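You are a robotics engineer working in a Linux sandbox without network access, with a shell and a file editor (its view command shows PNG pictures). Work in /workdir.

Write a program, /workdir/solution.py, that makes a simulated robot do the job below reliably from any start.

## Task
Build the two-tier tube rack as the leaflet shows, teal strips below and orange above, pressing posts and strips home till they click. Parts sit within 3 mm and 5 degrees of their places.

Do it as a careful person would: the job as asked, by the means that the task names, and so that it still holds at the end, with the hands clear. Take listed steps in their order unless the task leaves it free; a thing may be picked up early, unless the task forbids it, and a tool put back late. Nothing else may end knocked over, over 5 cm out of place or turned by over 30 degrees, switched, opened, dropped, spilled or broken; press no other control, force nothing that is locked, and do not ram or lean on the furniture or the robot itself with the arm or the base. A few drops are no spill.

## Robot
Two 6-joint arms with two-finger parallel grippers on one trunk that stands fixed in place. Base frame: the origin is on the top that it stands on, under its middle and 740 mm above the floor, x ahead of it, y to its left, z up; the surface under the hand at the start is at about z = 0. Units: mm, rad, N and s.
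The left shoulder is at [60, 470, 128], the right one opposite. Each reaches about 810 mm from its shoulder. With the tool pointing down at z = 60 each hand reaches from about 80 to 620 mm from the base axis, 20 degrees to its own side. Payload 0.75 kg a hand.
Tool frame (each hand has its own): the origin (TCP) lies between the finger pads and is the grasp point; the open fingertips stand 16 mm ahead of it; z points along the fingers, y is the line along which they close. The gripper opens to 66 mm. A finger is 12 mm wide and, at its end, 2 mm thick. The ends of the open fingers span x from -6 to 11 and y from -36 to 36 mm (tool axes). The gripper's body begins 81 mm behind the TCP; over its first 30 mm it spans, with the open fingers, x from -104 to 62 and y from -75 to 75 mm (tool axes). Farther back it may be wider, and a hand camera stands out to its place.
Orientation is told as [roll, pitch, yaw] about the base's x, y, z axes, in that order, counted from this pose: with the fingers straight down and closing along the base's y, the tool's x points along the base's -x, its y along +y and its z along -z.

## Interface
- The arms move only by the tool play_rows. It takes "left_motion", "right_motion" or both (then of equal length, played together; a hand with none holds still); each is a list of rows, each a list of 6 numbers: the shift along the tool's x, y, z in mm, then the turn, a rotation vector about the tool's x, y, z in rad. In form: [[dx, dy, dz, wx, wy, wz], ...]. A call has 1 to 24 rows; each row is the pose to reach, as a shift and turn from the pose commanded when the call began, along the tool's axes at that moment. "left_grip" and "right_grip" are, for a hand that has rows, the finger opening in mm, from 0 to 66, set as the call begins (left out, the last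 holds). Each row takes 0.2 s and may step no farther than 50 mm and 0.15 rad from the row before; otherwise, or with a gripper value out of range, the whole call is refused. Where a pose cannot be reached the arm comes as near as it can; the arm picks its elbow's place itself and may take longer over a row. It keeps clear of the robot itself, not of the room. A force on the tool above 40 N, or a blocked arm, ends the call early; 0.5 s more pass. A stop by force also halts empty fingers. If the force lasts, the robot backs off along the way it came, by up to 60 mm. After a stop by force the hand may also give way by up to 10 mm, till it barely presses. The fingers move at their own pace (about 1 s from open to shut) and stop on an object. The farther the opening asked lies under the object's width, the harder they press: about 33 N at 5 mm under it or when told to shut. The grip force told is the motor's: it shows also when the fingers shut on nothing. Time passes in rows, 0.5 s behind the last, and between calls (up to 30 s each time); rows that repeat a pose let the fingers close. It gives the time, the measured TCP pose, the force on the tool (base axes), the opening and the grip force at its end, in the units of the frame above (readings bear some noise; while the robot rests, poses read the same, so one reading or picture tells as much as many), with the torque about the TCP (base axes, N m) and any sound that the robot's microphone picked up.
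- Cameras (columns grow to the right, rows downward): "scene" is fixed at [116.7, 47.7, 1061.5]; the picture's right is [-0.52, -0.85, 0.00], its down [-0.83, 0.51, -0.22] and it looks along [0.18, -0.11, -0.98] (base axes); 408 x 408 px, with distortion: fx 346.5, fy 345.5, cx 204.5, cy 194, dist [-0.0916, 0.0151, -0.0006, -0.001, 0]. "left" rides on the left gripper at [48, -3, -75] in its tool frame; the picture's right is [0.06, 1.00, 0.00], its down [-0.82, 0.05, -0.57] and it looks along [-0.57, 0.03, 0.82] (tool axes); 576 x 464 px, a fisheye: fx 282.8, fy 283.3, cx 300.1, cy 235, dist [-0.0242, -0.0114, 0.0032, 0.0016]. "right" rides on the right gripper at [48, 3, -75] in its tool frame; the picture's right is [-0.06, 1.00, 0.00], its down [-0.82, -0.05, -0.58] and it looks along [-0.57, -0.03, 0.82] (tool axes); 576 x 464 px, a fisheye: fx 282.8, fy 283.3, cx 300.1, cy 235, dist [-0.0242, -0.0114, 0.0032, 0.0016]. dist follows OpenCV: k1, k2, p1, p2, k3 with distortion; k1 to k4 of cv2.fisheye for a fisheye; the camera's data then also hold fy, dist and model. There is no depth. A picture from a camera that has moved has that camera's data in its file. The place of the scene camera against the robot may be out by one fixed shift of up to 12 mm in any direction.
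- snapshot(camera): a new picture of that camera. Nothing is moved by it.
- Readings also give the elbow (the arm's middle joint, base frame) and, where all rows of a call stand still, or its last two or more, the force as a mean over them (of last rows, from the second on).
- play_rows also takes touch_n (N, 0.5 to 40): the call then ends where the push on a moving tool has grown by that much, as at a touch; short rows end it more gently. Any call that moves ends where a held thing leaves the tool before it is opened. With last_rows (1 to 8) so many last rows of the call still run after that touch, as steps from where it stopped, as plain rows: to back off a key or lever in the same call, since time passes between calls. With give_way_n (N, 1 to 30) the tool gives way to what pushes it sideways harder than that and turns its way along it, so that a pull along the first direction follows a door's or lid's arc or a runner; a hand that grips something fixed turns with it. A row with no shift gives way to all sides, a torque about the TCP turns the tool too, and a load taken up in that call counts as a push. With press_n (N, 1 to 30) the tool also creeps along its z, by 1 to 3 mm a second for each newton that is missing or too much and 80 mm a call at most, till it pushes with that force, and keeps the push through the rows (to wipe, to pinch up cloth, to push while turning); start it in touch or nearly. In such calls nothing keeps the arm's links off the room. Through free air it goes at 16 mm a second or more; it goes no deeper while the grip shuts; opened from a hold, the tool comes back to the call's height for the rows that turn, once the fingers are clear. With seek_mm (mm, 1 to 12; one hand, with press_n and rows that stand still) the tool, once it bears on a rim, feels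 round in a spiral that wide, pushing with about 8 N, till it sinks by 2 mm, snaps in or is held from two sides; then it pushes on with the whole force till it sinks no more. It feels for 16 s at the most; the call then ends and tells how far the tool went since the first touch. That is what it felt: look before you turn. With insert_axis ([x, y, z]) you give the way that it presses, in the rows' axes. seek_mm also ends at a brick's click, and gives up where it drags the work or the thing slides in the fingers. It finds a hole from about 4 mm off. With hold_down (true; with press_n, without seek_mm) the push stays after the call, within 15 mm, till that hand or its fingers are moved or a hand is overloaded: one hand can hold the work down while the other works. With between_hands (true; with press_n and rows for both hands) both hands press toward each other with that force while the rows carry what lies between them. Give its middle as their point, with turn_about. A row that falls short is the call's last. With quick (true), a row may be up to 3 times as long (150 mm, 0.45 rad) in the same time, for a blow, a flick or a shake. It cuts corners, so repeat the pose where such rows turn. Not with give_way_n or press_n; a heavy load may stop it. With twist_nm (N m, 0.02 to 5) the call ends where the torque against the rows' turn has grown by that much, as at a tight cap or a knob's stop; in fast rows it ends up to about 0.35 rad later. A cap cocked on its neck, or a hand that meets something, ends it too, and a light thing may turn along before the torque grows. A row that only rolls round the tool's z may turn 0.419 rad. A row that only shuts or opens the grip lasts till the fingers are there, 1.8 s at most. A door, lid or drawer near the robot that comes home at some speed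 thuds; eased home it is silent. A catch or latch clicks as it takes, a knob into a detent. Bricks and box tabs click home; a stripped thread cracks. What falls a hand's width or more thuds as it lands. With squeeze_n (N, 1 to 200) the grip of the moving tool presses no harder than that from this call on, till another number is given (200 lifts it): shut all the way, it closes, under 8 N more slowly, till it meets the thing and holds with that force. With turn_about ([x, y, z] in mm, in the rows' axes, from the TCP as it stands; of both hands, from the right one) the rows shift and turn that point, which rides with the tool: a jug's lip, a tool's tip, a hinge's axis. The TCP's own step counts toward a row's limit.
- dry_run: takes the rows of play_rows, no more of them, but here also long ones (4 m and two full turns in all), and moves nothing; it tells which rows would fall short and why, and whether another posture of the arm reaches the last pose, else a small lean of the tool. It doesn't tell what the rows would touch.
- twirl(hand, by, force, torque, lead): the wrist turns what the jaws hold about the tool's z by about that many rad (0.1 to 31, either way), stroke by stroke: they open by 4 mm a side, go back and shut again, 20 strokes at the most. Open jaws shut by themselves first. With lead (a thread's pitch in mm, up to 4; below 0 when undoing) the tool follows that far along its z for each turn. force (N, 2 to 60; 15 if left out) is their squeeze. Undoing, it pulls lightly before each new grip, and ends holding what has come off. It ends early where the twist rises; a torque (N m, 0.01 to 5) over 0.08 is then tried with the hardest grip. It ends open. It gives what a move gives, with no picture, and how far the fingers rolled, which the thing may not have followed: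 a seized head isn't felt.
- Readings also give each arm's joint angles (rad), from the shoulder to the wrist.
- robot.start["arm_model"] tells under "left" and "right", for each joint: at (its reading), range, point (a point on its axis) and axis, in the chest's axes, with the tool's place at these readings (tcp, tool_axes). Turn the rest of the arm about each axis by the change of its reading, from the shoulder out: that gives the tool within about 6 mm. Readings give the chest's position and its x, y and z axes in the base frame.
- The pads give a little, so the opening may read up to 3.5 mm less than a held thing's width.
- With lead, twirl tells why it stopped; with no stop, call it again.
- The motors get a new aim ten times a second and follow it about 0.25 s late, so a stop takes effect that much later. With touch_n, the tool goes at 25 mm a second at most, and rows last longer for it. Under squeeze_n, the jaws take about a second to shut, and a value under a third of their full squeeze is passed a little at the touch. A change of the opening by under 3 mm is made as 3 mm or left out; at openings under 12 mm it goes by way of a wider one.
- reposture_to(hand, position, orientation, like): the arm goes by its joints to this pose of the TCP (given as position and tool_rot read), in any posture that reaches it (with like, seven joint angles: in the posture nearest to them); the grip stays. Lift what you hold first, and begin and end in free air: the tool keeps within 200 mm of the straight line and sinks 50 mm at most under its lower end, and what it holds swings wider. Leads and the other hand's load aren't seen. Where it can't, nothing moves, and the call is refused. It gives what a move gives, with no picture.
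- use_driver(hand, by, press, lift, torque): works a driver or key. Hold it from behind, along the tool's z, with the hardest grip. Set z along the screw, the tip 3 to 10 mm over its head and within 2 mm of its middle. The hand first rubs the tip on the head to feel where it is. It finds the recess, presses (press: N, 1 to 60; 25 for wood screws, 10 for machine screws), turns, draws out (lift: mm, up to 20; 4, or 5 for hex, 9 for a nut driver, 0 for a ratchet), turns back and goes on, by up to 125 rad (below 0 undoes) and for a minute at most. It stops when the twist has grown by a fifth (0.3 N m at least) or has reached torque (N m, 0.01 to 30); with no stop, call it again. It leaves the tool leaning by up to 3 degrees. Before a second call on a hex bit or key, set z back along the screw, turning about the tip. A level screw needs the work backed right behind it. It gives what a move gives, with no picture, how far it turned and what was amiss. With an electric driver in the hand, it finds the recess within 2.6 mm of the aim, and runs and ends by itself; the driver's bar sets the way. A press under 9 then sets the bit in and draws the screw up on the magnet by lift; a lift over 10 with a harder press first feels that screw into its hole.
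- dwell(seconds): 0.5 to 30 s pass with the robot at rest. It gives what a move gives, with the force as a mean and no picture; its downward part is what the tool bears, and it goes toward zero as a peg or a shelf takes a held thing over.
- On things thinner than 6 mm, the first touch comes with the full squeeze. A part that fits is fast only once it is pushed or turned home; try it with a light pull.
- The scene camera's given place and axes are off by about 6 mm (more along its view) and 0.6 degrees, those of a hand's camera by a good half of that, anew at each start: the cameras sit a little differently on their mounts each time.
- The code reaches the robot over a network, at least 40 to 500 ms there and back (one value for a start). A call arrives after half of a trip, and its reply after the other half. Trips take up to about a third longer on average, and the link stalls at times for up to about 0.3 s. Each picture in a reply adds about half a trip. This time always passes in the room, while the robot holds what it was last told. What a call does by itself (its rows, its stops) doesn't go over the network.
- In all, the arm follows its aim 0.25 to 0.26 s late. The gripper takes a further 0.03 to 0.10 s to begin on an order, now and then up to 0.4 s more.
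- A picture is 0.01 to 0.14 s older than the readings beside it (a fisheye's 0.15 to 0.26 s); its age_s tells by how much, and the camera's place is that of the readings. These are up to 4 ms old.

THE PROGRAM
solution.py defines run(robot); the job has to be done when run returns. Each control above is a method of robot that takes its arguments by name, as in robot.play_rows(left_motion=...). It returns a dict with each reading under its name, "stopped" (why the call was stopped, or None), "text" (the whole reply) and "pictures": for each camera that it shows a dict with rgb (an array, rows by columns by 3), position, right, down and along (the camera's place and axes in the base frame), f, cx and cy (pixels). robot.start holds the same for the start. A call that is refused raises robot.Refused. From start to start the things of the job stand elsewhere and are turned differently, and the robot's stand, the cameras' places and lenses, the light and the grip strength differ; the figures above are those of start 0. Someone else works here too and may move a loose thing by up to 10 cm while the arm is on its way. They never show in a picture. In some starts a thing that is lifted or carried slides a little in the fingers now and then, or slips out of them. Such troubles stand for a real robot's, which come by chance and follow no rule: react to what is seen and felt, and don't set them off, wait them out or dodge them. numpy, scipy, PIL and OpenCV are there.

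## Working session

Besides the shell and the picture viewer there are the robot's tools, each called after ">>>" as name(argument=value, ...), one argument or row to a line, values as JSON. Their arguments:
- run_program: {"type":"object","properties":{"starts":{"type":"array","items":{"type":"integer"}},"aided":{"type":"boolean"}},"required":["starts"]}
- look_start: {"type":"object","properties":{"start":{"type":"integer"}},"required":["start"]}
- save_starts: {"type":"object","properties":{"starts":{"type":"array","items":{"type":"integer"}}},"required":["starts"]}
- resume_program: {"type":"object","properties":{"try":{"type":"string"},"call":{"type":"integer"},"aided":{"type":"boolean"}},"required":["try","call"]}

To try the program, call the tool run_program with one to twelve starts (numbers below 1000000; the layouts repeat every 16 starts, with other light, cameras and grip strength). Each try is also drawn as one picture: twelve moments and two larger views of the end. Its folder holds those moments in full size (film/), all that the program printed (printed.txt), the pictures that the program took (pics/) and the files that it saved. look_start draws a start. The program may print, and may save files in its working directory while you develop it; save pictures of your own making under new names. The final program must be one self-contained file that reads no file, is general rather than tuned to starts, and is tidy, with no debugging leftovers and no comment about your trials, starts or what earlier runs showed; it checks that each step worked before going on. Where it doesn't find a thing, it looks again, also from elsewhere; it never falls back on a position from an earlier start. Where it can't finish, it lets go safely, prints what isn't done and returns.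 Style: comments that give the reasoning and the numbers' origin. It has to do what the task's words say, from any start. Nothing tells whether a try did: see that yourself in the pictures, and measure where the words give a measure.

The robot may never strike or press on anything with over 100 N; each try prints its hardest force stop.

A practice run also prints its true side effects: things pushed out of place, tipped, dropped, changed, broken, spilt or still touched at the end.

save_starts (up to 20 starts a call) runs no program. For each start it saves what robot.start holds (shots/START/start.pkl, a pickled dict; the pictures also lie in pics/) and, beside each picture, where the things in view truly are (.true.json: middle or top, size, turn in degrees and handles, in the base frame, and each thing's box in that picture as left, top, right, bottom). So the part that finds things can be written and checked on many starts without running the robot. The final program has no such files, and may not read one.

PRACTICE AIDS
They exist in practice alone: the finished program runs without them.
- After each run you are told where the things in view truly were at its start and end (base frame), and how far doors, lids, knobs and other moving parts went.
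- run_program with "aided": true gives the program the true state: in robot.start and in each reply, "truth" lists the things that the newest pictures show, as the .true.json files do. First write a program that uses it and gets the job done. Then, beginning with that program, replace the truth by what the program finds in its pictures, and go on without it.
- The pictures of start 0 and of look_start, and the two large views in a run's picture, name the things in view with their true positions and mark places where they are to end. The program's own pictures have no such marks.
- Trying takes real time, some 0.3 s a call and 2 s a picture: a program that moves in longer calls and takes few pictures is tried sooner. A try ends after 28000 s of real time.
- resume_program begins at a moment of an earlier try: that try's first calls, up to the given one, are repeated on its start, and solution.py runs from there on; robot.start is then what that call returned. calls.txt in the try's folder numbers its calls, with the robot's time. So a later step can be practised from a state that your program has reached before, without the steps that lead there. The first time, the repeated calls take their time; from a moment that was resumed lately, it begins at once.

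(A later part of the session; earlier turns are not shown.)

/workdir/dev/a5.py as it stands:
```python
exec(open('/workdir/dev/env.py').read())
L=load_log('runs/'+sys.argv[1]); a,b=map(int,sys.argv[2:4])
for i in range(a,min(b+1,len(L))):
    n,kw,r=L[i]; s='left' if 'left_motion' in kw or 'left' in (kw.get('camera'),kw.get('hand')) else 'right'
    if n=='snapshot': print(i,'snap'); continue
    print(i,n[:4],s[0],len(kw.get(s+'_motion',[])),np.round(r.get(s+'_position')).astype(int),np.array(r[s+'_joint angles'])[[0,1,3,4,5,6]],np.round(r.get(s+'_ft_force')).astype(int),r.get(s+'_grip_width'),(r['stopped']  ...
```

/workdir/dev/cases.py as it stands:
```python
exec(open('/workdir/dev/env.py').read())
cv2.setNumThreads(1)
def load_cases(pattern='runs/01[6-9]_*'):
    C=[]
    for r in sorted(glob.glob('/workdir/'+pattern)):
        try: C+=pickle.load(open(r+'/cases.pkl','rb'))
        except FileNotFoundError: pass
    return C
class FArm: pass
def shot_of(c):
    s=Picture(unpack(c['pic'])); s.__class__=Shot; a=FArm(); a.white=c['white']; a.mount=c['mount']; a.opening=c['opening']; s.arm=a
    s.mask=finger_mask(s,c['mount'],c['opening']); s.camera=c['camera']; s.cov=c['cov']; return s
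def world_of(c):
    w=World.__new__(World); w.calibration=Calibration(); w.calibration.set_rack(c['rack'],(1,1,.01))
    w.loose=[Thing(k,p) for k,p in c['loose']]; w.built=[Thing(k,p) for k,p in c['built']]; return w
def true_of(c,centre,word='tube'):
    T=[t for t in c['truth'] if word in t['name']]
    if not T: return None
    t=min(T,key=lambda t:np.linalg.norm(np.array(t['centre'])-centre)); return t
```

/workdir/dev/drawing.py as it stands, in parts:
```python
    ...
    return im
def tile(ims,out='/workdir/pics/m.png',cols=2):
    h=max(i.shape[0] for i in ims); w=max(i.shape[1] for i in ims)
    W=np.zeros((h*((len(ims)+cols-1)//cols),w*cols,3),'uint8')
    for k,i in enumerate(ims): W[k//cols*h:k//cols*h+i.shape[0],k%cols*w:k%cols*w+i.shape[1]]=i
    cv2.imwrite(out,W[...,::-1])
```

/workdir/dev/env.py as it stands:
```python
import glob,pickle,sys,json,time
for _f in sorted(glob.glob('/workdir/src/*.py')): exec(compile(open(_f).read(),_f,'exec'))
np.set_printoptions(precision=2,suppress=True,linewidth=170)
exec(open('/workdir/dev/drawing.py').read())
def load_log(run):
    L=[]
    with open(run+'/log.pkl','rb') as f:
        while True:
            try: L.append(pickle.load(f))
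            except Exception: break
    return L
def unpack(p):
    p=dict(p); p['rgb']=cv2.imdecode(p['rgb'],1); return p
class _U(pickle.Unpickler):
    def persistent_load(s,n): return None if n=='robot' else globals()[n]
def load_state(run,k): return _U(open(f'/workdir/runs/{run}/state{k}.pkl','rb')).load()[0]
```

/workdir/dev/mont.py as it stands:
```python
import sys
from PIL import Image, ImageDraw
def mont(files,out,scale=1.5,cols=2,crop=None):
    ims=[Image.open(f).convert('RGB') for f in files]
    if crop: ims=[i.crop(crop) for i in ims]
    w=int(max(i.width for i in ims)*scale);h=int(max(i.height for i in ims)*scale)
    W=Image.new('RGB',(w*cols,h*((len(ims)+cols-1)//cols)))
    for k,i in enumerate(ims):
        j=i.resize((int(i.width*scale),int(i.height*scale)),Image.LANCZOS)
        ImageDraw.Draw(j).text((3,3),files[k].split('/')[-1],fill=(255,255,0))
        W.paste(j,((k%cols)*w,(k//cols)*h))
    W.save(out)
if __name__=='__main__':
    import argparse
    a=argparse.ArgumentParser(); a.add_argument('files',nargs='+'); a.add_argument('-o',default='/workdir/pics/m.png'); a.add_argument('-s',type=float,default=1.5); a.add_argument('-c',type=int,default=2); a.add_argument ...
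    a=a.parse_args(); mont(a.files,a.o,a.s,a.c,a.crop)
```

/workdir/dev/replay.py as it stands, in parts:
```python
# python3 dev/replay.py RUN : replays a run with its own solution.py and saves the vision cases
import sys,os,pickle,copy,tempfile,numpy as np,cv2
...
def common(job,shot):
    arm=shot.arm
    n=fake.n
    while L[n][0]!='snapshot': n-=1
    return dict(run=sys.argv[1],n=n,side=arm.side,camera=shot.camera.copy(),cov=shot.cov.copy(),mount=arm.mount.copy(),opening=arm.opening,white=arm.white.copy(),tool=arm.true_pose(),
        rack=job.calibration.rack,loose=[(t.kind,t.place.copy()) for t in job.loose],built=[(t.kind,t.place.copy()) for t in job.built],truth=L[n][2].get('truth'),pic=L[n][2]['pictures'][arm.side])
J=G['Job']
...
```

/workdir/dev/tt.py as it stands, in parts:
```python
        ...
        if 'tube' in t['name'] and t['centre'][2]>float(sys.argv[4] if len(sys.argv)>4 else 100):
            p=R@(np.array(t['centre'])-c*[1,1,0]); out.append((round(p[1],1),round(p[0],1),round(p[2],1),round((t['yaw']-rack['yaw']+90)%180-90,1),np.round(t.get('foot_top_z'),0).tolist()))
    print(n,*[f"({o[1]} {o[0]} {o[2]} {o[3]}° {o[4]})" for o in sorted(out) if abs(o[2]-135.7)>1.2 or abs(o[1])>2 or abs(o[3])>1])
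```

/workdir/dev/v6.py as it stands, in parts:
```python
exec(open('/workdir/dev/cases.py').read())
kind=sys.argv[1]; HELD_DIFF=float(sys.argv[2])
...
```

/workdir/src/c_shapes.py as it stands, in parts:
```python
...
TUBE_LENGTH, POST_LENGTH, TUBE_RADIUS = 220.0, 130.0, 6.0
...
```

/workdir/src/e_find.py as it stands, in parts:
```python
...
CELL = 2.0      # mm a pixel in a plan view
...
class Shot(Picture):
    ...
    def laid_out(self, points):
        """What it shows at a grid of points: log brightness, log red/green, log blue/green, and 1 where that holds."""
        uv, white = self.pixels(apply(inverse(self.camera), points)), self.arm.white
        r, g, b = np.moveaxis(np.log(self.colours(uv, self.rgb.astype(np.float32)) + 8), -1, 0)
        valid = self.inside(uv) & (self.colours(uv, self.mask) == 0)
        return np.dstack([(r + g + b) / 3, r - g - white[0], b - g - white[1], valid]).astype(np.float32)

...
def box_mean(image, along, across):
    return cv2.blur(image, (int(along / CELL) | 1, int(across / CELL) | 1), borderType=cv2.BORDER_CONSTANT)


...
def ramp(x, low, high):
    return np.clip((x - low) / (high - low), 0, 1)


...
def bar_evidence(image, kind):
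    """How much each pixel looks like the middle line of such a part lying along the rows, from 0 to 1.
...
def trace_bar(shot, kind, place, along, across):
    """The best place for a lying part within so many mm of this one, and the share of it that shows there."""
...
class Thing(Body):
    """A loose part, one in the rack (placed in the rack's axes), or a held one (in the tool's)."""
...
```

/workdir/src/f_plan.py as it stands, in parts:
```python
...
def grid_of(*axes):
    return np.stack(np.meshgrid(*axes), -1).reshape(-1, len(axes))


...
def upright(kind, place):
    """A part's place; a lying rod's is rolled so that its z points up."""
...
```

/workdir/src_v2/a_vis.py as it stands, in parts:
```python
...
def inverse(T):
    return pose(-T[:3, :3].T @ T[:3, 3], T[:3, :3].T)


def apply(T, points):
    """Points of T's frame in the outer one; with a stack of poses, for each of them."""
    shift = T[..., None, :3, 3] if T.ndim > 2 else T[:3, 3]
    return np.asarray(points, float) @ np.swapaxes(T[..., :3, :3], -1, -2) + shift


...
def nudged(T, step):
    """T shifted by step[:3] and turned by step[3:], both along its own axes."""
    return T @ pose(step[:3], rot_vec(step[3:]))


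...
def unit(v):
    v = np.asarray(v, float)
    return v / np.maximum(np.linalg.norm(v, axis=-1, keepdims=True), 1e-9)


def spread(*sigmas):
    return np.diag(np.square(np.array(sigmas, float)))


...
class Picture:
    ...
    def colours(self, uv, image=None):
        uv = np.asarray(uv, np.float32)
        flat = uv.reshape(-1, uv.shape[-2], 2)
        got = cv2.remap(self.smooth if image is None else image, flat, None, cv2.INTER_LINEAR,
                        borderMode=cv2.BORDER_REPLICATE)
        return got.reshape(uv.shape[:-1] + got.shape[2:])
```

```bash
cd /workdir; cat > dev/rod.py <<'E'
def trace_rod(shot, place, length, along, across):
    """Looks for a lying rod within so many mm of a place. Gives the share of it that shows, and measurements:
    (a point of the rod, a direction, how far it has to move that way, the doubt of that), in the place's axes."""
    eye = apply(inverse(place), shot.camera[:3, 3])
    up = unit(eye * [0, 1, 1])
    side, half = np.cross(up, X), length / 2

    # Its middle line: the straight line with the most evidence, by its offsets at the two ends.
    x, y = np.meshgrid(np.arange(-half + 10, half - 9, CELL), np.arange(-50, 50.1, CELL))
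    image = shot.laid_out(apply(place, x[..., None] * X + y[..., None] * side))
    valid = (box_mean(image[..., 3], 2, 26) > 0.99).astype(np.float32)
    evidence = cv2.GaussianBlur(bar_evidence(image, "tube") * valid, (1, 7), 1, sigmaY=1.0)
    offsets = np.arange(-across, across + 0.1, 0.5)
    lines = grid_of(offsets, offsets)
    rows = (lines @ [0.5 - x[0] / length, 0.5 + x[0] / length] + 50) / CELL
    at = np.dstack([np.broadcast_to(np.arange(x.shape[1]), rows.shape), rows])
    best = (shot.colours(at, evidence).mean(1) - 1e-4 * (lines ** 2).sum(1)).argmax()
    found, in_view = shot.colours(at[best], evidence), shot.colours(at[best], valid)
    share, rows = found.sum() / max(in_view.sum(), 20), []
    for k, offset in zip((-1, 1), lines[best]):
        mine = found * (k * x[0] > 0)
        if mine.sum() > 6:
            middle = mine @ x[0] / mine.sum()
            rows.append((middle * X, side, np.interp(middle, [-half, half], lines[best]), 1.2))

        # Its end: along a rod nothing changes, so the end is the first sharp change on the way out.
        s, t = np.meshgrid(np.arange(half - along - 6, half + along + 3, 0.5), np.linspace(-4.2, 4.2, 9))
        image = shot.laid_out(apply(place, k * s[..., None] * X + (t + offset)[..., None] * side
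                                    + np.sqrt(TUBE_RADIUS ** 2 - t * t)[..., None] * up))
        slant = (eye[0] - k * half) / (eye @ up - TUBE_RADIUS)
        pixel = (eye @ up) * (1 + slant ** 2) / shot.focal[0]        # mm along the rod
        blurred = cv2.GaussianBlur(image, (0, 1), 2 * max(pixel, 0.6))
        slope = np.gradient(blurred, axis=1) * 2 * max(pixel, 0.6)
        change = np.sqrt((slope[..., 0] ** 2 + 4 * slope[..., 2] ** 2).mean(0)) * (blurred[..., 3].min(0) > 0.99)
        strength = change ** 2 / (change ** 2 + SHARP ** 2)
        peaks = np.r_[False, (change[1:-1] > change[:-2]) & (change[1:-1] >= change[2:]), False]
        score = peaks * strength - np.r_[0, np.maximum.accumulate(peaks * strength)[:-1]]
        i = score.argmax()
        DBG.append((k, image, change, s[0], i, score[i]))
        if score[i] > 0.3 and blurred[:, :i + 4, 3].min() > 0.99:
            rows.append((k * half * X, X - slant * up, k * (s[0, i] - half), 0.4 + 0.5 * pixel))
    return share, rows
SHARP=0.02
DBG=[]
def fit_rod(shot, thing, cov, along, across):
    prior, step = thing.place, np.zeros(6)
    for _ in range(2):
        DBG.clear()
        share, rows = trace_rod(shot, nudged(prior, step), thing.length, along, across)
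        moves = np.array([np.r_[way, np.cross(point, way)] / doubt for point, way, _, doubt in rows]).reshape(-1, 6)
        misses = np.array([by / doubt for _, _, by, doubt in rows]) + moves @ step
        gain = cov @ moves.T @ np.linalg.inv(moves @ cov @ moves.T + np.eye(len(rows)))
        step = gain @ misses
    thing.place, thing.cov = nudged(prior, step), cov - gain @ moves @ cov
    return share, rows
E
cat > dev/v7.py <<'E'
exec(open('/workdir/dev/cases.py').read()); exec(open('/workdir/dev/rod.py').read())
C=[c for c in load_cases('runs/018_*') if c['what']=='refit' and c['kind']=='tube']
seqs=[]
for c in C:
    if c['args']==(True,): seqs.append([])
    seqs[-1].append(c)
E=[];ims=[]
for q in seqs:
    t=Thing('tube',upright('tube',q[0]['place'])); tr=true_of(q[0],t.place[:3,3]); tilt=np.degrees((tr['foot_top_z'][1]-tr['foot_top_z'][0]-12)/220)
    tc=np.array(tr['centre']); line=f"{q[0]['run'][9:]:>2} {q[0]['n']:4d} z{tc[2]:4.0f} tilt{tilt:4.1f} |"
    for j,c in enumerate(q):
        shot=shot_of(c); t.place=upright('tube',t.place)
        if j==0:
            p,sh=trace_bar(shot,'tube',t.place,40,12)
            if sh>0.4: t.place=p
        cov=spread(8,8,10,0,0.08,0.04) if j==0 else t.cov+spread(1.1,1.1,0.8,0.005,0.005,0.005)
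        share,rows=fit_rod(shot,t,cov,25 if j==0 else 14,10 if j==0 else 8)
        e=(t.place[:3,3]-tc)@upright('tube',t.place)[:3,:3]
        line+=f" {share:.2f} {len(rows)} ({e[0]:4.1f} {e[1]:4.1f} {e[2]:4.1f} {abs(np.degrees(t.place[2,0]))-tilt:4.1f}) s{min(d[5] for d in DBG):.1f}"
        row=[]
        for k,image,change,s,i,sc in DBG:
            im=np.exp(image[...,0])-8; im=cv2.resize(np.clip(im/255,0,1)**.75*255*(0.5+0.5*image[...,3]),(230,40),interpolation=cv2.INTER_CUBIC).clip(0,255); im=np.dstack([im]*3).astype(np.uint8).copy()
            u=int((i+.5)*230/len(s)); im[:9,u-1:u+1]=(255,0,0); im[-9:,u-1:u+1]=(255,0,0); im[:,:2]=(0,0,255); row.append(im)
        c['im']=np.hstack(row)
    old=(q[-1].get('after',q[-1]['place'])[:3,3]-tc)@upright('tube',t.place)[:3,:3]
    E.append(np.r_[e,abs(np.degrees(t.place[2,0]))-tilt,old]); 
    if abs(e[2])>2.5 or abs(E[-1][3])>1.3 or abs(e[0])>5 or '-a' in sys.argv:
        print(line,'old',old.round(1)); im=np.hstack([c['im'] for c in q]+[0*q[0]['im']]*(3-len(q))); cv2.putText(im,f"{q[0]['run'][9:]} {q[0]['n']}",(3,12),0,0.4,(255,255,0)); ims.append(im)
E=np.array(E); print(len(E),'median',np.median(E,0),'\nmad',1.48*np.median(abs(E-np.median(E,0)),0),'\nrms',np.sqrt((E**2).mean(0)))
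if ims: Image.fromarray(np.vstack([np.pad(i,((2,2),(0,0),(0,0))) for i in ims[:24]])).save('/workdir/pics/m.png')
E
sed -i '1i from PIL import Image' dev/v7.py; time python3 dev/v7.py
```

```text
 0   75 z   6 tilt 0.3 | 0.96 4 (33.8  4.8 -67.7  0.4) s0.5 0.03 0 (33.8  4.8 -67.7  0.4) s0.1 0.95 2 (40.3 -5.2 -63.4  3.6) s0.1 old [ 2. -9.  1.]
 0  103 z   6 tilt 0.3 | 0.98 4 (59.7 -8.3 -50.9 16.9) s0.3 0.97 3 (73.5 -10.8  0.3 33.4) s0.2 0.97 2 (73.5 -11.2  0.4 33.5) s0.1 old [  2.2 -12.    1.9]
 0  128 z  22 tilt 0.0 | 0.98 4 (56.4 -0.4 -38.8  4.6) s0.6 0.96 4 (72.4 -11.1 11.1 28.4) s0.4 0.96 4 (72.0 -10.6  6.4 27.2) s0.3 old [ 0.4 -9.2  2.3]
 0  202 z  24 tilt 0.5 | 0.90 3 (-6.6 10.7 -14.7  8.9) s0.3 0.67 4 (-5.0 11.8 -32.5  2.6) s0.4 0.91 3 (-3.8  6.4 -32.4  3.0) s0.1 old [7.5 3.7 4.6]
 0  586 z  22 tilt 0.0 | 1.00 4 (15.0 -4.7 -23.6  4.4) s0.4 0.98 4 (51.1 -8.2 21.5 23.9) s0.4 0.92 3 (50.3 -6.8 35.9 28.9) s0.0 old [ 6.4 -9.  -1.7]
 0  680 z   6 tilt 0.3 | 0.87 3 (-0.0 -2.8  1.0  0.0) s0.2 0.94 4 (-0.5 -6.4 -2.6  6.1) s0.4 0.93 3 (-2.8 -4.8 -6.1  8.9) s0.0 old [-1.1 -5.9  1.3]
11   72 z  22 tilt 0.0 | 0.99 4 ( 1.3  1.3 -36.0  9.1) s0.4 0.87 4 (-2.8 -10.1 -42.7 17.3) s0.5 0.98 2 (-4.2 -6.6 -42.0 18.2) s0.0 old [-3.3 -3.1  2.9]
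11  101 z  22 tilt 0.0 | 0.99 4 ( 1.0  2.4 -38.9  8.9) s0.3 0.31 3 (-43.0  0.3  2.3 40.7) s0.6 0.93 4 (-43.2 -0.9 17.3 44.2) s0.4 old [-1.6 -3.   3.9]
11  130 z  22 tilt 0.0 | 0.98 4 (-0.9  8.2 -30.8  8.2) s0.5 0.35 3 (-39.3  3.5  3.0 38.9) s1.0 0.99 3 (-65.2  2.8 -0.3 39.8) s0.0 old [-2.3  1.5  3.3]
11  903 z  22 tilt 0.0 | 0.96 4 (-1.7 16.0 -36.7  8.1) s0.5 0.03 2 (-6.8 12.5 -36.2 17.4) s0.5 0.95 3 (-8.7  3.9 -32.6 19.3) s0.0 old [-2.6 -0.8  2.1]
 2   46 z  10 tilt 1.8 | 0.95 4 (27.9  6.5 -31.3 -1.5) s0.4 0.92 4 (52.4 -2.6 28.5 31.6) s0.4 0.91 4 (48.8 -0.5 43.7 35.7) s0.3 old [ 2.7 -1.   4.3]
 2   84 z   6 tilt 1.6 | 0.91 4 ( 0.6  9.1  0.7 -0.9) s0.5 0.95 4 ( 4.8  8.0 -2.3 10.1) s0.5 0.89 2 ( 4.8  8.0 -2.3 10.1) s0.0 old [-6.4  7.4  7.7]
 2  137 z  19 tilt 6.8 | 0.92 4 ( 3.7  5.0  0.6 -2.2) s0.4 0.94 4 ( 0.9  3.0 -2.6  6.0) s0.5 0.92 3 ( 2.0  4.0 -6.2  2.8) s0.0 old [ 1.6  3.3 -0.6]
 2  165 z  22 tilt 0.0 | 0.98 4 (-10.6 24.4 -74.2  2.4) s0.5 0.00 0 (-10.6 24.4 -74.2  2.4) s0.1 0.97 2 (-13.2 12.5 -73.9  1.3) s0.0 old [0.5 7.4 0.9]
 2  708 z   6 tilt 0.3 | 0.94 4 ( 5.9 20.0 -34.4  6.9) s0.4 0.03 1 ( 7.0 20.0 -33.0  7.8) s0.1 0.91 2 ( 1.7 10.3 -31.7 10.9) s0.0 old [-0.2  5.8  0.4]
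 2  736 z  22 tilt 0.0 | 0.98 4 (-41.8 15.9 -50.7  2.5) s0.4 0.20 2 (-71.2  8.7 17.1 32.6) s0.0 0.94 2 (-89.1  1.5 -6.0 27.0) s0.0 old [1.6 1.4 0.4]
 2  764 z 136 tilt 0.8 | 0.47 4 (28.2 13.6 -45.2  2.2) s0.5 0.48 4 (-59.5 12.2 -43.6 39.8) s0.7 0.70 3 (-85.6  9.1 -19.2 47.1) s0.3 old [ 0.2  3.8 -0.6]
 2  792 z   6 tilt 0.3 | 0.95 4 (-0.5 10.0 -39.6 10.6) s0.5 0.94 3 ( 1.7 10.5 -37.0 11.4) s0.1 0.94 2 ( 1.4  9.0 -36.5 11.8) s0.0 old [ 2.1  6.5 -0.9]
 2  866 z  22 tilt 0.3 | 0.94 4 (12.4 10.9 -12.2 -0.0) s0.4 0.96 3 (17.0  5.2 -9.2  3.5) s0.2 0.97 2 (17.2  7.0 -8.9  3.7) s0.0 old [ 7.2  7.2 -5. ]
33   46 z   6 tilt 0.3 | 0.81 4 (-12.0 11.6 -15.8  3.6) s0.6 0.39 2 (16.0  7.6 -17.8 12.6) s0.2 0.45 2 (13.5  6.2 -27.9  2.8) s0.0 old [-4.7 -0.9  0.7]
33  110 z  22 tilt 0.0 | 0.98 4 (-13.2 16.3 -35.8  6.9) s0.5 0.23 3 (37.1 12.5 -15.4 38.5) s0.8 0.96 3 (34.7  8.8 -16.3 37.9) s0.0 old [-4.   6.3 -3. ]
33  148 z  22 tilt 0.0 | 0.97 4 (-7.3  7.4 -0.4  0.0) s0.6 0.96 4 (-7.5  7.4 -0.1  0.2) s0.5 0.94 3 (-7.9  7.5  0.8  0.9) s0.0 old [-7.6  6.2  1.1]
33  178 z   6 tilt 0.3 | 0.93 3 (-3.8  5.2  0.1 -0.1) s0.1 0.96 4 (-5.6  3.2 -9.5  9.3) s0.5 0.95 2 (-6.0  4.0 -9.3  9.6) s0.0 old [ 0.3  2.6 -0.1]
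33  800 z  22 tilt 0.0 | 0.96 4 (-5.6 -4.5  0.6  0.4) s0.5 0.98 4 (-5.4 -4.4  0.9  0.2) s0.6 0.98 3 (-5.1 -4.4  1.0  0.7) s0.0 old [-5.9 -5.5  1.3]
33  828 z  22 tilt 0.0 | 0.96 4 (-6.4 -3.7  0.7  0.4) s0.7 0.97 4 (-6.8 -3.6  1.0  0.5) s0.7 0.96 3 (-7.2 -3.6  1.3  0.9) s0.0 old [-6.7 -4.6  1.4]
33  856 z   6 tilt 0.3 | 0.95 4 (10.4 19.7 -42.0  6.8) s0.5 0.78 4 (-10.8 10.9 -47.5 22.9) s0.4 0.96 3 (-8.4  8.4 -47.5 22.6) s0.0 old [-2.7  7.6  1.4]
33  884 z  22 tilt 0.0 | 0.95 4 (-3.0 -3.2  1.3  1.9) s0.4 0.97 4 (-5.4 -3.8  0.8  0.3) s0.5 0.97 3 (-5.6 -3.7  1.3  0.2) s0.0 old [-0.  -1.3 -6.5]
33  911 z   6 tilt 0.3 | 0.91 4 (23.7 20.3 -46.5  4.4) s0.4 0.00 0 (23.7 20.3 -46.5  4.4) s0.0 0.94 3 (16.1 10.3 -49.3  6.0) s0.0 old [-3.7  5.6  0.8]
36   46 z  14 tilt 4.4 | 0.83 3 (-21.8  2.6 -29.1  7.8) s0.3 0.24 3 (35.6  1.4 -28.2 33.9) s0.4 0.33 3 (38.7  0.2 -0.8 41.9) s0.7 old [-3.3 -7.6 -1. ]
36   74 z  14 tilt 0.3 | 0.67 4 (15.5  3.4 -22.1  0.6) s0.4 0.88 3 (21.9 -5.9 -15.1  5.3) s0.1 0.92 2 (21.9 -5.9 -15.1  5.3) s0.0 old [-0.9 -5.7 -1.7]
36  102 z  22 tilt 0.0 | 0.99 4 (55.1 34.0 -74.7  9.4) s0.3 0.32 3 (89.2 18.4 -21.8 30.2) s0.8 old [ 9.2 -2.9 -0.8]
36  139 z   6 tilt 0.3 | 0.79 4 (-0.1  0.6 -0.7  0.2) s0.8 0.82 4 (22.2 -0.3  8.6 15.6) s0.3 0.72 3 (30.1  4.0 44.8 35.3) s0.2 old [ 0.  -1.   0.6]
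36  165 z   6 tilt 1.6 | 0.88 4 ( 3.4 -3.1  1.4 -1.5) s0.6 0.91 4 ( 3.2 -3.5  1.7 -1.5) s0.5 0.91 3 ( 3.2 -3.5  1.7 -1.5) s0.0 old [ 2.8 -4.3  1.7]
36  671 z  22 tilt 0.0 | 0.98 3 (13.4 11.1 -25.1  8.2) s0.2 0.59 4 (-33.2  2.7 -11.2 33.3) s0.7 0.96 4 (-33.8  2.7 -4.7 35.9) s0.4 old [-2.1  2.   2.7]
36  725 z  22 tilt 0.0 | 0.96 3 ( 4.2 -5.4 -0.5  0.2) s0.3 0.93 3 (-0.4 -6.2  3.8  0.4) s0.3 0.91 3 ( 1.2 -6.2  3.8  1.6) s0.1 old [-0.2 -5.5  2.2]
36  763 z 136 tilt 0.8 | 0.51 4 (26.3 17.1 -41.7  0.4) s0.6 0.47 4 (-34.3  5.8 -50.0 28.7) s0.6 0.44 2 (-33.8  2.4 -50.5 28.5) s0.1 old [-2.3 -1.3  4.9]
36  790 z  22 tilt 0.0 | 0.97 3 (13.1  7.9 -22.1  5.6) s0.2 0.22 3 (-28.9  3.5 -20.5 27.7) s0.9 0.60 4 (-32.2 -1.2  3.0 36.4) s0.9 old [ 0.5 -6.4  2. ]
36  816 z   6 tilt 0.3 | 0.80 4 (-5.5 -2.9  1.5 -0.1) s0.6 0.80 4 (-5.6 -2.8  1.7  0.1) s0.7 0.74 3 (-5.6 -2.8  1.7  0.1) s0.0 old [-6.4 -3.2  1. ]
 6   45 z   6 tilt 0.3 | 0.98 4 ( 4.4 -2.7  2.5 -0.2) s0.5 0.98 4 ( 5.1 -3.7  3.5  0.6) s0.5 0.98 3 ( 5.1 -3.7  3.5  0.6) s0.0 old [ 4.2 -4.4  2.4]
 6   97 z   6 tilt 0.3 | 0.99 4 (-15.1 13.9 -40.5  5.0) s0.4 0.32 3 (61.2  8.7 -14.6 44.8) s0.3 0.35 3 (71.8  6.0  3.8 49.2) s0.4 old [1.  1.2 4.8]
 6  151 z  22 tilt 0.0 | 0.99 4 (-53.8  2.4 -103.7 14.3) s0.3 0.05 2 (-98.6  1.2 -56.4 35.9) s0.5 0.98 2 (-98.6 -2.7 -56.1 35.9) s0.0 old [ 3.  -3.  -0.4]
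 7   46 z  10 tilt 1.8 | 0.89 4 (-6.3  5.5 -16.7 -0.3) s0.4 0.57 4 (-2.1 -6.7 -24.7  8.4) s0.5 0.97 3 ( 6.2 -3.6 -25.9 18.2) s0.0 old [-0.8 -6.8  1.1]
 7  110 z  22 tilt 0.0 | 0.98 4 (-5.1 -4.3  0.2  0.3) s0.5 0.95 4 ( 6.9 -7.8 -7.0  4.7) s0.3 0.98 2 ( 6.7 -6.0 -7.0  4.6) s0.0 old [-4.4 -5.   0.3]
 7  706 z  22 tilt 0.0 | 0.97 4 (-5.5  3.6 -11.9  2.8) s0.3 0.97 4 ( 2.1 -3.0 -11.8 14.4) s0.6 0.98 2 ( 2.1 -3.0 -11.8 14.4) s0.0 old [-1.8 -2.5 -0.2]
 7  760 z  22 tilt 0.0 | 0.99 4 (-5.1  3.5 -38.1  9.3) s0.4 0.42 3 (20.2 -2.1 -13.6 33.8) s0.8 0.97 4 (20.7 -2.6 -12.8 34.5) s0.4 old [-3.5 -4.1 -1.3]
 8   46 z  10 tilt 1.8 | 0.82 4 (-9.7 15.5 -35.8  3.6) s0.5 0.24 3 (29.9  8.6 -12.3 21.3) s0.5 0.27 2 (46.3  4.1 17.0 35.8) s0.1 old [-2.6  0.  -1.8]
 8  112 z  22 tilt 0.0 | 0.96 4 (13.9 15.5 -46.7  6.9) s0.4 0.21 3 (73.2  6.1 -10.0 26.0) s0.7 0.41 3 (81.3  4.7 10.9 32.6) s0.8 old [0.4 2.8 1.9]
 8  139 z   6 tilt 0.3 | 0.79 4 (-2.0  5.1  1.6 -0.2) s0.5 0.95 4 (-0.5  3.1  3.0  1.1) s0.6 0.87 3 (-0.5  3.1  3.1  1.0) s0.0 old [-1.1  1.5  1.6]
 8  169 z   6 tilt 0.3 | 0.87 4 (-2.7  8.4 -21.8  4.6) s0.4 0.72 4 (28.1  0.9  1.7 31.6) s0.4 0.84 4 (33.5  1.0 26.9 40.8) s0.4 old [ 0.4 -0.5  0.5]
 8  602 z  22 tilt 0.0 | 0.98 4 (-15.4  7.4 -22.4  2.4) s0.4 0.94 3 (-28.4  1.1 -12.3  8.2) s0.2 0.99 3 (-25.1  4.3 -21.2  2.9) s0.0 old [-0.9  3.   0.8]
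81 median [ 0.19  0.72  0.28  1.56 -0.8  -0.98  0.77] 
mad [6.84 6.36 3.84 2.62 3.42 5.   1.26] 
rms [31.7   5.64 21.3  19.43  3.3   4.74  3.4 ]
real	0m3.897s
user	0m3.754s
sys	0m0.277s
```

View /workdir/pics/m.png

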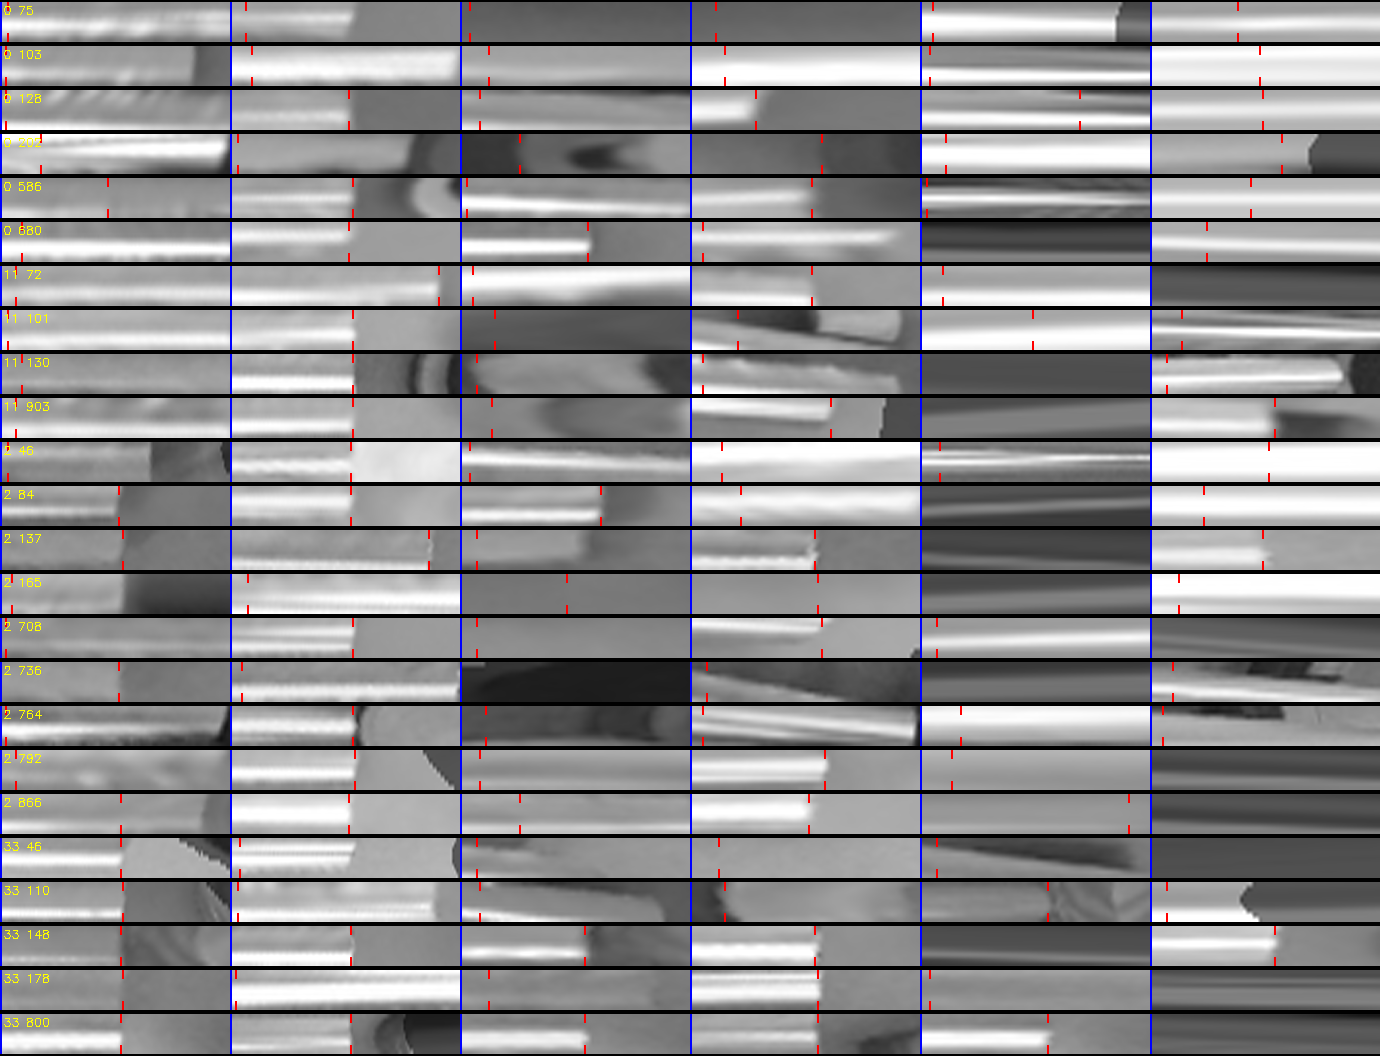

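```bash
cd /workdir; cat > dev/v8.py <<'E'
exec(open('/workdir/dev/cases.py').read()); exec(open('/workdir/dev/rod.py').read())
import matplotlib; matplotlib.use('Agg'); import matplotlib.pyplot as plt
C=[c for c in load_cases('runs/018_*') if c['what']=='refit' and c['kind']=='tube' and 'after' in c and len(c['args']) and c['after'][2,3]<60]
R=[]
for c in C:
    DBG.clear(); shot=shot_of(c); trace_rod(shot,upright('tube',c['after']),220,25,6)
    for k,image,change,s,i,sc in DBG:
        if image[:,:70,3].min()<0.99: continue
        row=[]
        for sig,wl,wb in ((1.5,1,2),(2.5,1,2),(2.5,1,4),(4,1,2)):
            b=cv2.GaussianBlur(image,(0,1),sig); g=np.gradient(b,axis=1)*sig*2.5
            ch=np.sqrt((wl*g[...,0]**2+(wb*g[...,2])**2).mean(0))
            near=abs(s-110)<4; row+=[ch[near].max(),ch[(s<102)&(s>82)].max(),np.median(ch[(s<102)&(s>82)]),ch[s>114].max()]
        R.append(row)
R=np.array(R); print(len(R))
for j in range(4):
    a=R[:,4*j:4*j+4]; print('end',np.percentile(a[:,0],[1,3,10,50]),'inner max',np.percentile(a[:,1],[50,90,97,99]),'ratio',np.percentile(a[:,0]/a[:,1],[1,3,10,50]),'end/med',np.percentile(a[:,0]/a[:,2],[1,3,10]),'max/med',np.percentile(a[:,1]/a[:,2],[90,97,99]),'out/end',np.percentile(a[:,3]/a[:,0],[50,90,97]))
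E
python3 dev/v8.py 2>&1 | tail -6
```

```text
Traceback (most recent call last):
  File "/workdir/dev/v8.py", line 2, in <module>
    import matplotlib; matplotlib.use('Agg'); import matplotlib.pyplot as plt
    ^^^^^^^^^^^^^^^^^
ModuleNotFoundError: No module named 'matplotlib'
```

```bash
cd /workdir; sed -i '2d' dev/v8.py; python3 dev/v8.py 2>&1 | tail -6
```

```text
310
end [0.03 0.06 0.15 0.31] inner max [0.04 0.08 0.1  0.12] ratio [0.52 1.01 3.15 7.49] end/med [1.23 2.16 5.3 ] max/med [2.33 3.07 4.13] out/end [0.14 1.04 5.84]
end [0.04 0.07 0.2  0.38] inner max [0.05 0.09 0.13 0.18] ratio [0.54 1.   3.21 7.45] end/med [1.32 2.5  5.39] max/med [2.26 3.29 4.34] out/end [0.15 1.18 5.32]
end [0.05 0.08 0.26 0.42] inner max [0.06 0.11 0.14 0.19] ratio [0.64 0.99 3.28 7.08] end/med [1.37 2.35 5.3 ] max/med [2.12 2.86 4.26] out/end [0.18 1.27 5.33]
end [0.04 0.11 0.23 0.41] inner max [0.06 0.11 0.14 0.27] ratio [0.56 1.34 3.07 7.43] end/med [1.13 2.9  5.43] max/med [2.18 3.05 4.81] out/end [0.19 1.2  3.38]
```

```bash
cd /workdir; python3 - <<'E'
s=open('dev/rod.py').read()
a=s.index("        s, t = np.meshgrid"); b=s.index("    return share, rows")
s=s[:a]+'''        s, t = np.meshgrid(np.arange(half - along - 20, half + along + 3, 0.5), np.linspace(-4.2, 4.2, 9))
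        image = shot.laid_out(apply(place, k * s[..., None] * X + (t + offset)[..., None] * side
                                    + np.sqrt(TUBE_RADIUS ** 2 - t * t)[..., None] * up))
        slant = (eye[0] - k * half) / (eye @ up - TUBE_RADIUS)
        blurred = cv2.GaussianBlur(image, (0, 1), 2.5)
        slope = np.gradient(blurred, axis=1)
        change = np.sqrt((slope[..., 0] ** 2 + (4 * slope[..., 2]) ** 2).mean(0))
        strength = ramp(change / max(np.median(change[:60]), 0.002), 2.5, 6)
        peaks = np.r_[False, (change[1:-1] > change[:-2]) & (change[1:-1] >= change[2:]), False] & (s[0] > half - along)
        score = peaks * strength - np.r_[0, np.maximum.accumulate(peaks * strength)[:-1]]
        i = score.argmax()
        DBG.append((k, image, change, s[0], i, score[i] if blurred[:, i, 3].min() > 0.99 else 9))
        if score[i] > 0.2 and blurred[:, i, 3].min() > 0.99:
            rows.append((k * half * X, X - slant * up, k * (s[0, i] - half), 0.7))
'''+s[b:]
open('dev/rod.py','w').write(s)
s=open('dev/v7.py').read()
s=s.replace("if abs(e[2])>2.5 or abs(E[-1][3])>1.3 or abs(e[0])>5 or","if abs(e[2]-1)>3 or abs(E[-1][3])>1.3 or abs(e[0]-old[0])>4 or").replace("({e[0]:4.1f} {e[1]:4.1f} {e[2]:4.1f} {abs(np.degrees(t.place[2,0]))-tilt:4.1f})","({e[0]:.0f} {e[2]:.0f} {abs(np.degrees(t.place[2,0]))-tilt:.1f})")
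open('dev/v7.py','w').write(s)
E
python3 dev/v7.py | tail -30
```

```text
 0  128 z  22 tilt 0.0 | 0.96 4 (2 1 0.0) s0.7 0.97 4 (2 3 1.4) s1.0 0.99 3 (2 3 1.4) s1.0 old [ 1.5 -9.2  1.9]
 0  586 z  22 tilt 0.0 | 0.98 4 (-0 0 1.0) s1.0 0.97 4 (0 0 0.7) s1.0 0.98 3 (-1 -0 2.2) s1.0 old [ 4.3 -9.2 -4.9]
11  130 z  22 tilt 0.0 | 0.96 4 (-4 1 0.6) s0.6 0.97 4 (-4 1 0.7) s0.8 0.99 3 (-5 2 1.9) s1.0 old [-4.   1.4  0.9]
 2   84 z   6 tilt 1.6 | 0.91 4 (1 1 -0.9) s1.0 0.94 4 (4 2 -0.7) s1.0 0.79 3 (4 2 -0.7) s1.0 old [-4.8  7.4  8.8]
 2  866 z  22 tilt 0.3 | 0.92 4 (4 2 2.1) s0.9 0.96 4 (3 1 1.4) s1.0 0.96 3 (1 1 -0.2) s0.0 old [ 6.9  7.2 -5.5]
33   76 z  22 tilt 0.0 | 0.94 4 (-3 2 1.7) s1.0 0.97 3 (-3 3 1.8) s1.0 0.96 3 (-3 3 1.4) s1.0 old [ 3.4 -3.3 -3.8]
33  884 z  22 tilt 0.0 | 0.95 4 (-3 1 1.9) s1.0 0.97 4 (-5 1 0.2) s1.0 0.97 3 (-6 1 0.3) s1.0 old [-0.  -1.3 -6.5]
36  102 z  22 tilt 0.0 | 0.90 4 (1 3 1.0) s0.8 0.95 4 (0 3 0.6) s1.0 old [ 7.8 -1.5 -5.4]
36  165 z   6 tilt 1.6 | 0.88 4 (3 1 -1.5) s1.0 0.91 4 (3 2 -1.5) s1.0 0.91 3 (3 2 -1.4) s0.0 old [ 2.8 -4.3  1.6]
81 median [-0.93 -0.36  1.01  0.25 -0.81 -1.    0.8 ] 
mad [3.42 5.5  0.93 0.44 3.62 4.98 0.87] 
rms [3.18 4.83 1.33 0.63 3.36 4.75 3.32]
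```

View /workdir/pics/m.png

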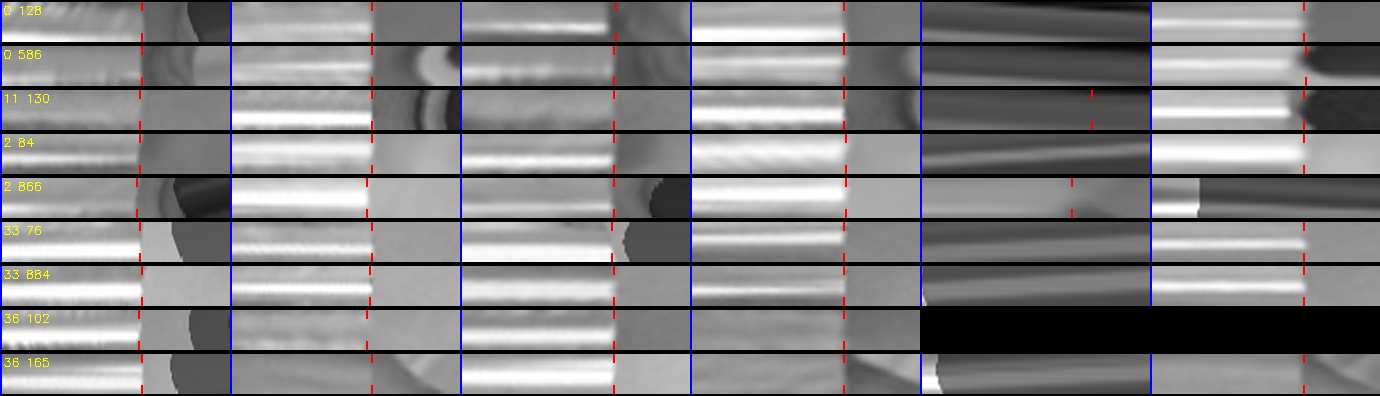

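```bash
cd /workdir; python3 - <<'E'
s=open('dev/replay.py').read()
s=s.replace("keep=[]\n","""keep=[]
_k=J.sight_rack
def sight_rack(job,shot,others=(),least=50):
    x=_k(job,shot,others,least)
    if job.built or others:
        c=common(job,shot); c.update(what='rack',kind=others[0].kind if others else None,ok=x,loaded=shot.arm.load and shot.arm.load.kind,least=least,place=others[0].place.copy() if others else None); cases.append(c)
    return x
J.sight_rack=sight_rack
""")
open('dev/replay.py','w').write(s)
E
(for s in 7 8 11 36 0 33 2 6; do echo 018_start$s; done; for s in 7 8 11 12 33 35 36 42; do echo 016_start$s; done) | OMP_NUM_THREADS=1 OPENBLAS_NUM_THREADS=1 nohup xargs -P2 -n1 python3 dev/replay.py > dev/replay.out 2>&1 &
for p in "7 843" "11 548" "11 1022" "36 459" "0 543" "33 1120" "2 892" "2 901" "6 181"; do set -- $p; grep -B2 "^$2 SETBACK" runs/018_start$1/debug.txt | grep refit | tail -1 | cut -c1-120 | sed "s/^/$1: /"; done
python3 dev/mont.py runs/018_start7/fit0843_0.jpg runs/018_start11/fit0548_0.jpg runs/018_start11/fit1022_0.jpg runs/018_start36/fit0459_0.jpg runs/018_start0/fit0543_0.jpg runs/018_start33/fit1120_0.jpg runs/018_start2/fit0892_0.jpg runs/018_start2/fit0901_0.jpg runs/018_start6/fit0181_0.jpg -s 0.55 -c 3 -o pics/m.png
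```

```text
7: 843     refit 0.1 114 0.83 [-0.2  0.7  0.4] [ 525.9 -106.7    0.2] [-0.2 -0.6]
11: 548     refit -0.3 140 0.0 [ 3.3  0.5 -0.6] [110.3 202.8  -0. ] [-1.4 -0.4]
11: 1022     refit 0.29 105 0.9 [0.1 0.  0. ] [ 576.6 -274.3   -1.2] [-0.6  0.1]
36: 459     refit 0 26 0.35 [-0.2  0.1  0.5] [ 394.4 -438.2   72.2] [57.3  0. ]
0: 543     refit 0.23 156 0.47 [-1.5 -0.5 -1.8] [ 425.6 -258.7   -1.3] [0.1 0.1]
33: 1120     refit 0.14 114 0.88 [ 3.1 -2.9 -0.5] [202.7 119.6  -1.1] [-0.1  0.3]
2: 892     refit 0.28 114 0.96 [-0.5  0.1 -0.4] [532.7 230.3  -0.3] [-0.8 -1.2]
2: 901     refit 0.31 107 0.93 [0.3 0.2 0.5] [532.8 230.6  -0.3] [-0.6 -1.5]
6: 181     refit -0.16 114 0.04 [ 0.7 -0.3 -0. ] [488.9 187.3   2.3] [ 0.8 -0.6]
```

View /workdir/pics/m.png

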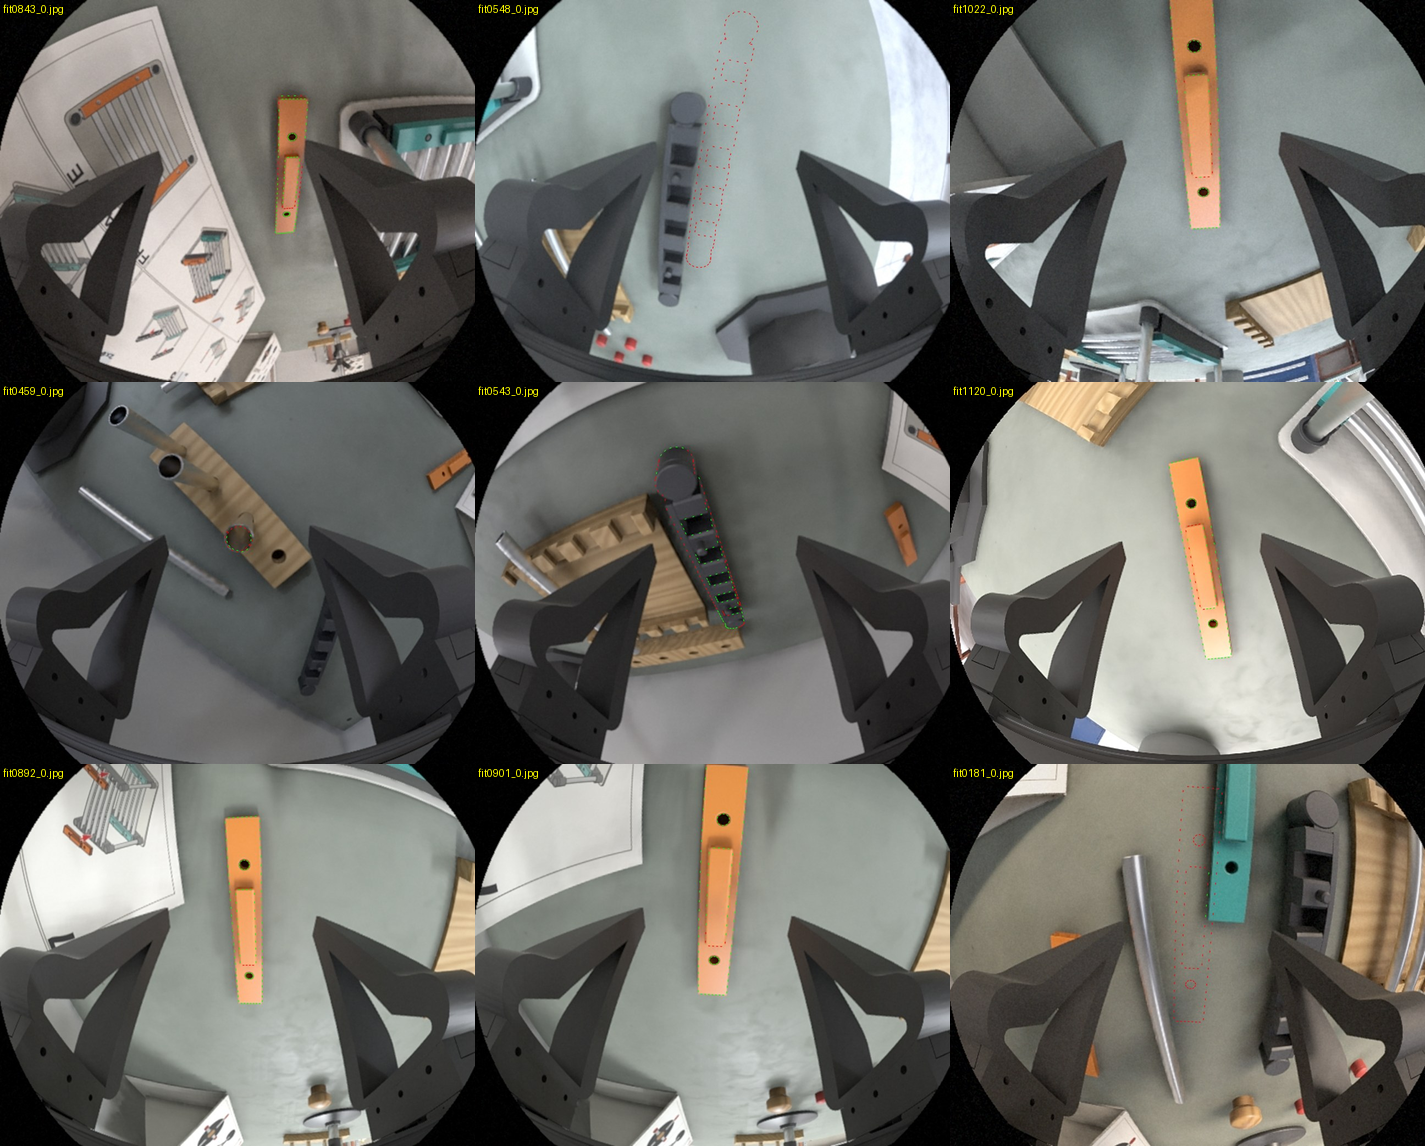

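```bash
cd /workdir; awk '$1>=526 && $1<=537' runs/018_start0/debug.txt | cut -c1-170; python3 dev/a5.py 018_start0 532 537; awk '$1>=227 && $1<=231' runs/018_start6/debug.txt | cut -c1-170;  python3 dev/a5.py 018_start6 227 232; python3 dev/mont.py runs/018_start6/fit0229_0.jpg runs/018_start6/fit0230_0.jpg runs/018_start0/fit053[0-5]_0.jpg -s 0.7 -c 2 -o pics/m.png; ls runs/018_start6/fit02[23]*
```

```text
526     rack 280 0.79 0.71 [-0.6  0.2  0.3]
526     check 145 0.82 [-0.7 -0.1  0.3] [-0.7 -0.1  0.7]
526 rail [9.5] right [ 440.2 -256.8    0.4] cost 9.5 seat [105.   0. 118.] grasp [ 0.5 -0.  -0.9] [-38.9   0.   17.7]
526   relay True 7.0 right [ 130. -120.    0.]
529     refit 0.77 150 0.53 [-0.6 -1.2 -0.1] [ 439.7 -258.     0.3] [0.3 1.1]
531     refit 0.8 117 0.62 [-0.4  0.1 -0.4] [ 439.2 -257.9   -0.1] [0.1 1. ]
534     at grasp [-0.1  0.2 -0. ] [-1.8 -0.4  1.6] 33.0
535     closed 19.1 33.0 [-0.3 -0.1 -0.5]
536   #STOP stopped in row 4 (right hand): the held thing left the tool; the commanded pose is now the measured one ['stopped in row 4 (right hand): the held thing left t
536 SETBACK stopped in row 4 (right hand): the held thing left the tool; the commanded pose is now the measured one
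532 play r 4 [ 431 -262   37] [ 0.51  0.4   1.68  0.01  1.1  -1.04] [0 1 3] 33.0  []
533 play r 4 [ 431 -262   20] [ 0.51  0.42  1.71  0.01  1.04 -1.04] [0 1 3] 33.0  []
534 play r 2 [ 431 -262   19] [ 0.51  0.42  1.71  0.01  1.04 -1.04] [-2  0  2] 33.0  []
535 play r 3 [ 430 -263   19] [ 0.51  0.42  1.71  0.01  1.04 -1.04] [-3 -2  2] 19.1  []
536 play r 4 [ 429 -264   64] [ 0.51  0.35  1.66  0.    1.17 -1.03] [-2 -1  0] 0.0 in row 4 (right hand): the held thing left the tool; the comma []
537 play r 4 [ 432 -262  118] [ 0.51  0.28  1.57  0.    1.3  -1.03] [ 1  1 -5] 0.0  []
227 teal strip [27.2] right [ 391.4 -639.     0. ] cost 27.2 seat [-105.     0.    30.5] grasp [ 0.  0. -1.] [ 3.3  0.  24.7]
227   relay False 27.2 right [ 383.1 -198.2   30.5]
230     refit 0.94 114 0.93 [0.5 0.2 0.3] [ 391.9 -638.7    0.3] [-0.5  0.1]
231   #STOP stopped in row 13 (right hand): the force on the tool passed its limit at 40 N (the readings are from after the stop); the commanded pose is now the measured 
231 SETBACK stopped in row 13 (right hand): the force on the tool passed its limit at 40 N (the readings are from after the stop); the commanded pose is now the measured 
227 play l 4 [398   8  98] [ 0.98  0.78  0.81 -0.13  1.46  0.83] [-1  1 -5] 22.9  []
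228 play l 17 [211 439 337] [ 0.22 -0.62  1.74 -0.01  1.97 -0.06] [ 2 -3  5] 22.9  []
229 play r 10 [ 405 -603  161] [-0.31  0.07  1.72 -0.11  1.38 -0.2 ] [-8  3 -2] 65.5  []
230 snap
231 play r 21 [ 396 -622  307] [-0.4   0.05  1.24 -0.05  1.82 -0.35] [-8  2 -7] 28.5 in row 13 (right hand): the force on the tool passed its limit []
232 play r 4 [ 398 -621  358] [-0.4   0.11  0.98 -0.04  1.99 -0.36] [-9  4 -9] 28.5  []
runs/018_start6/fit0230_0.jpg
runs/018_start6/fit0234_0.jpg
runs/018_start6/fit0238_0.jpgTraceback (most recent call last):
  File "/workdir/dev/mont.py", line 16, in <module>
    a=a.parse_args(); mont(a.files,a.o,a.s,a.c,a.crop)
                      ~~~~^^^^^^^^^^^^^^^^^^^^^^^^^^^^
  File "/workdir/dev/mont.py", line 4, in mont
    ims=[Image.open(f).convert('RGB') for f in files]
         ~~~~~~~~~~^^^
    fp = builtins.open(filename, "rb")
FileNotFoundError: [Errno 2] No such file or directory: 'runs/018_start6/fit0229_0.jpg'
```

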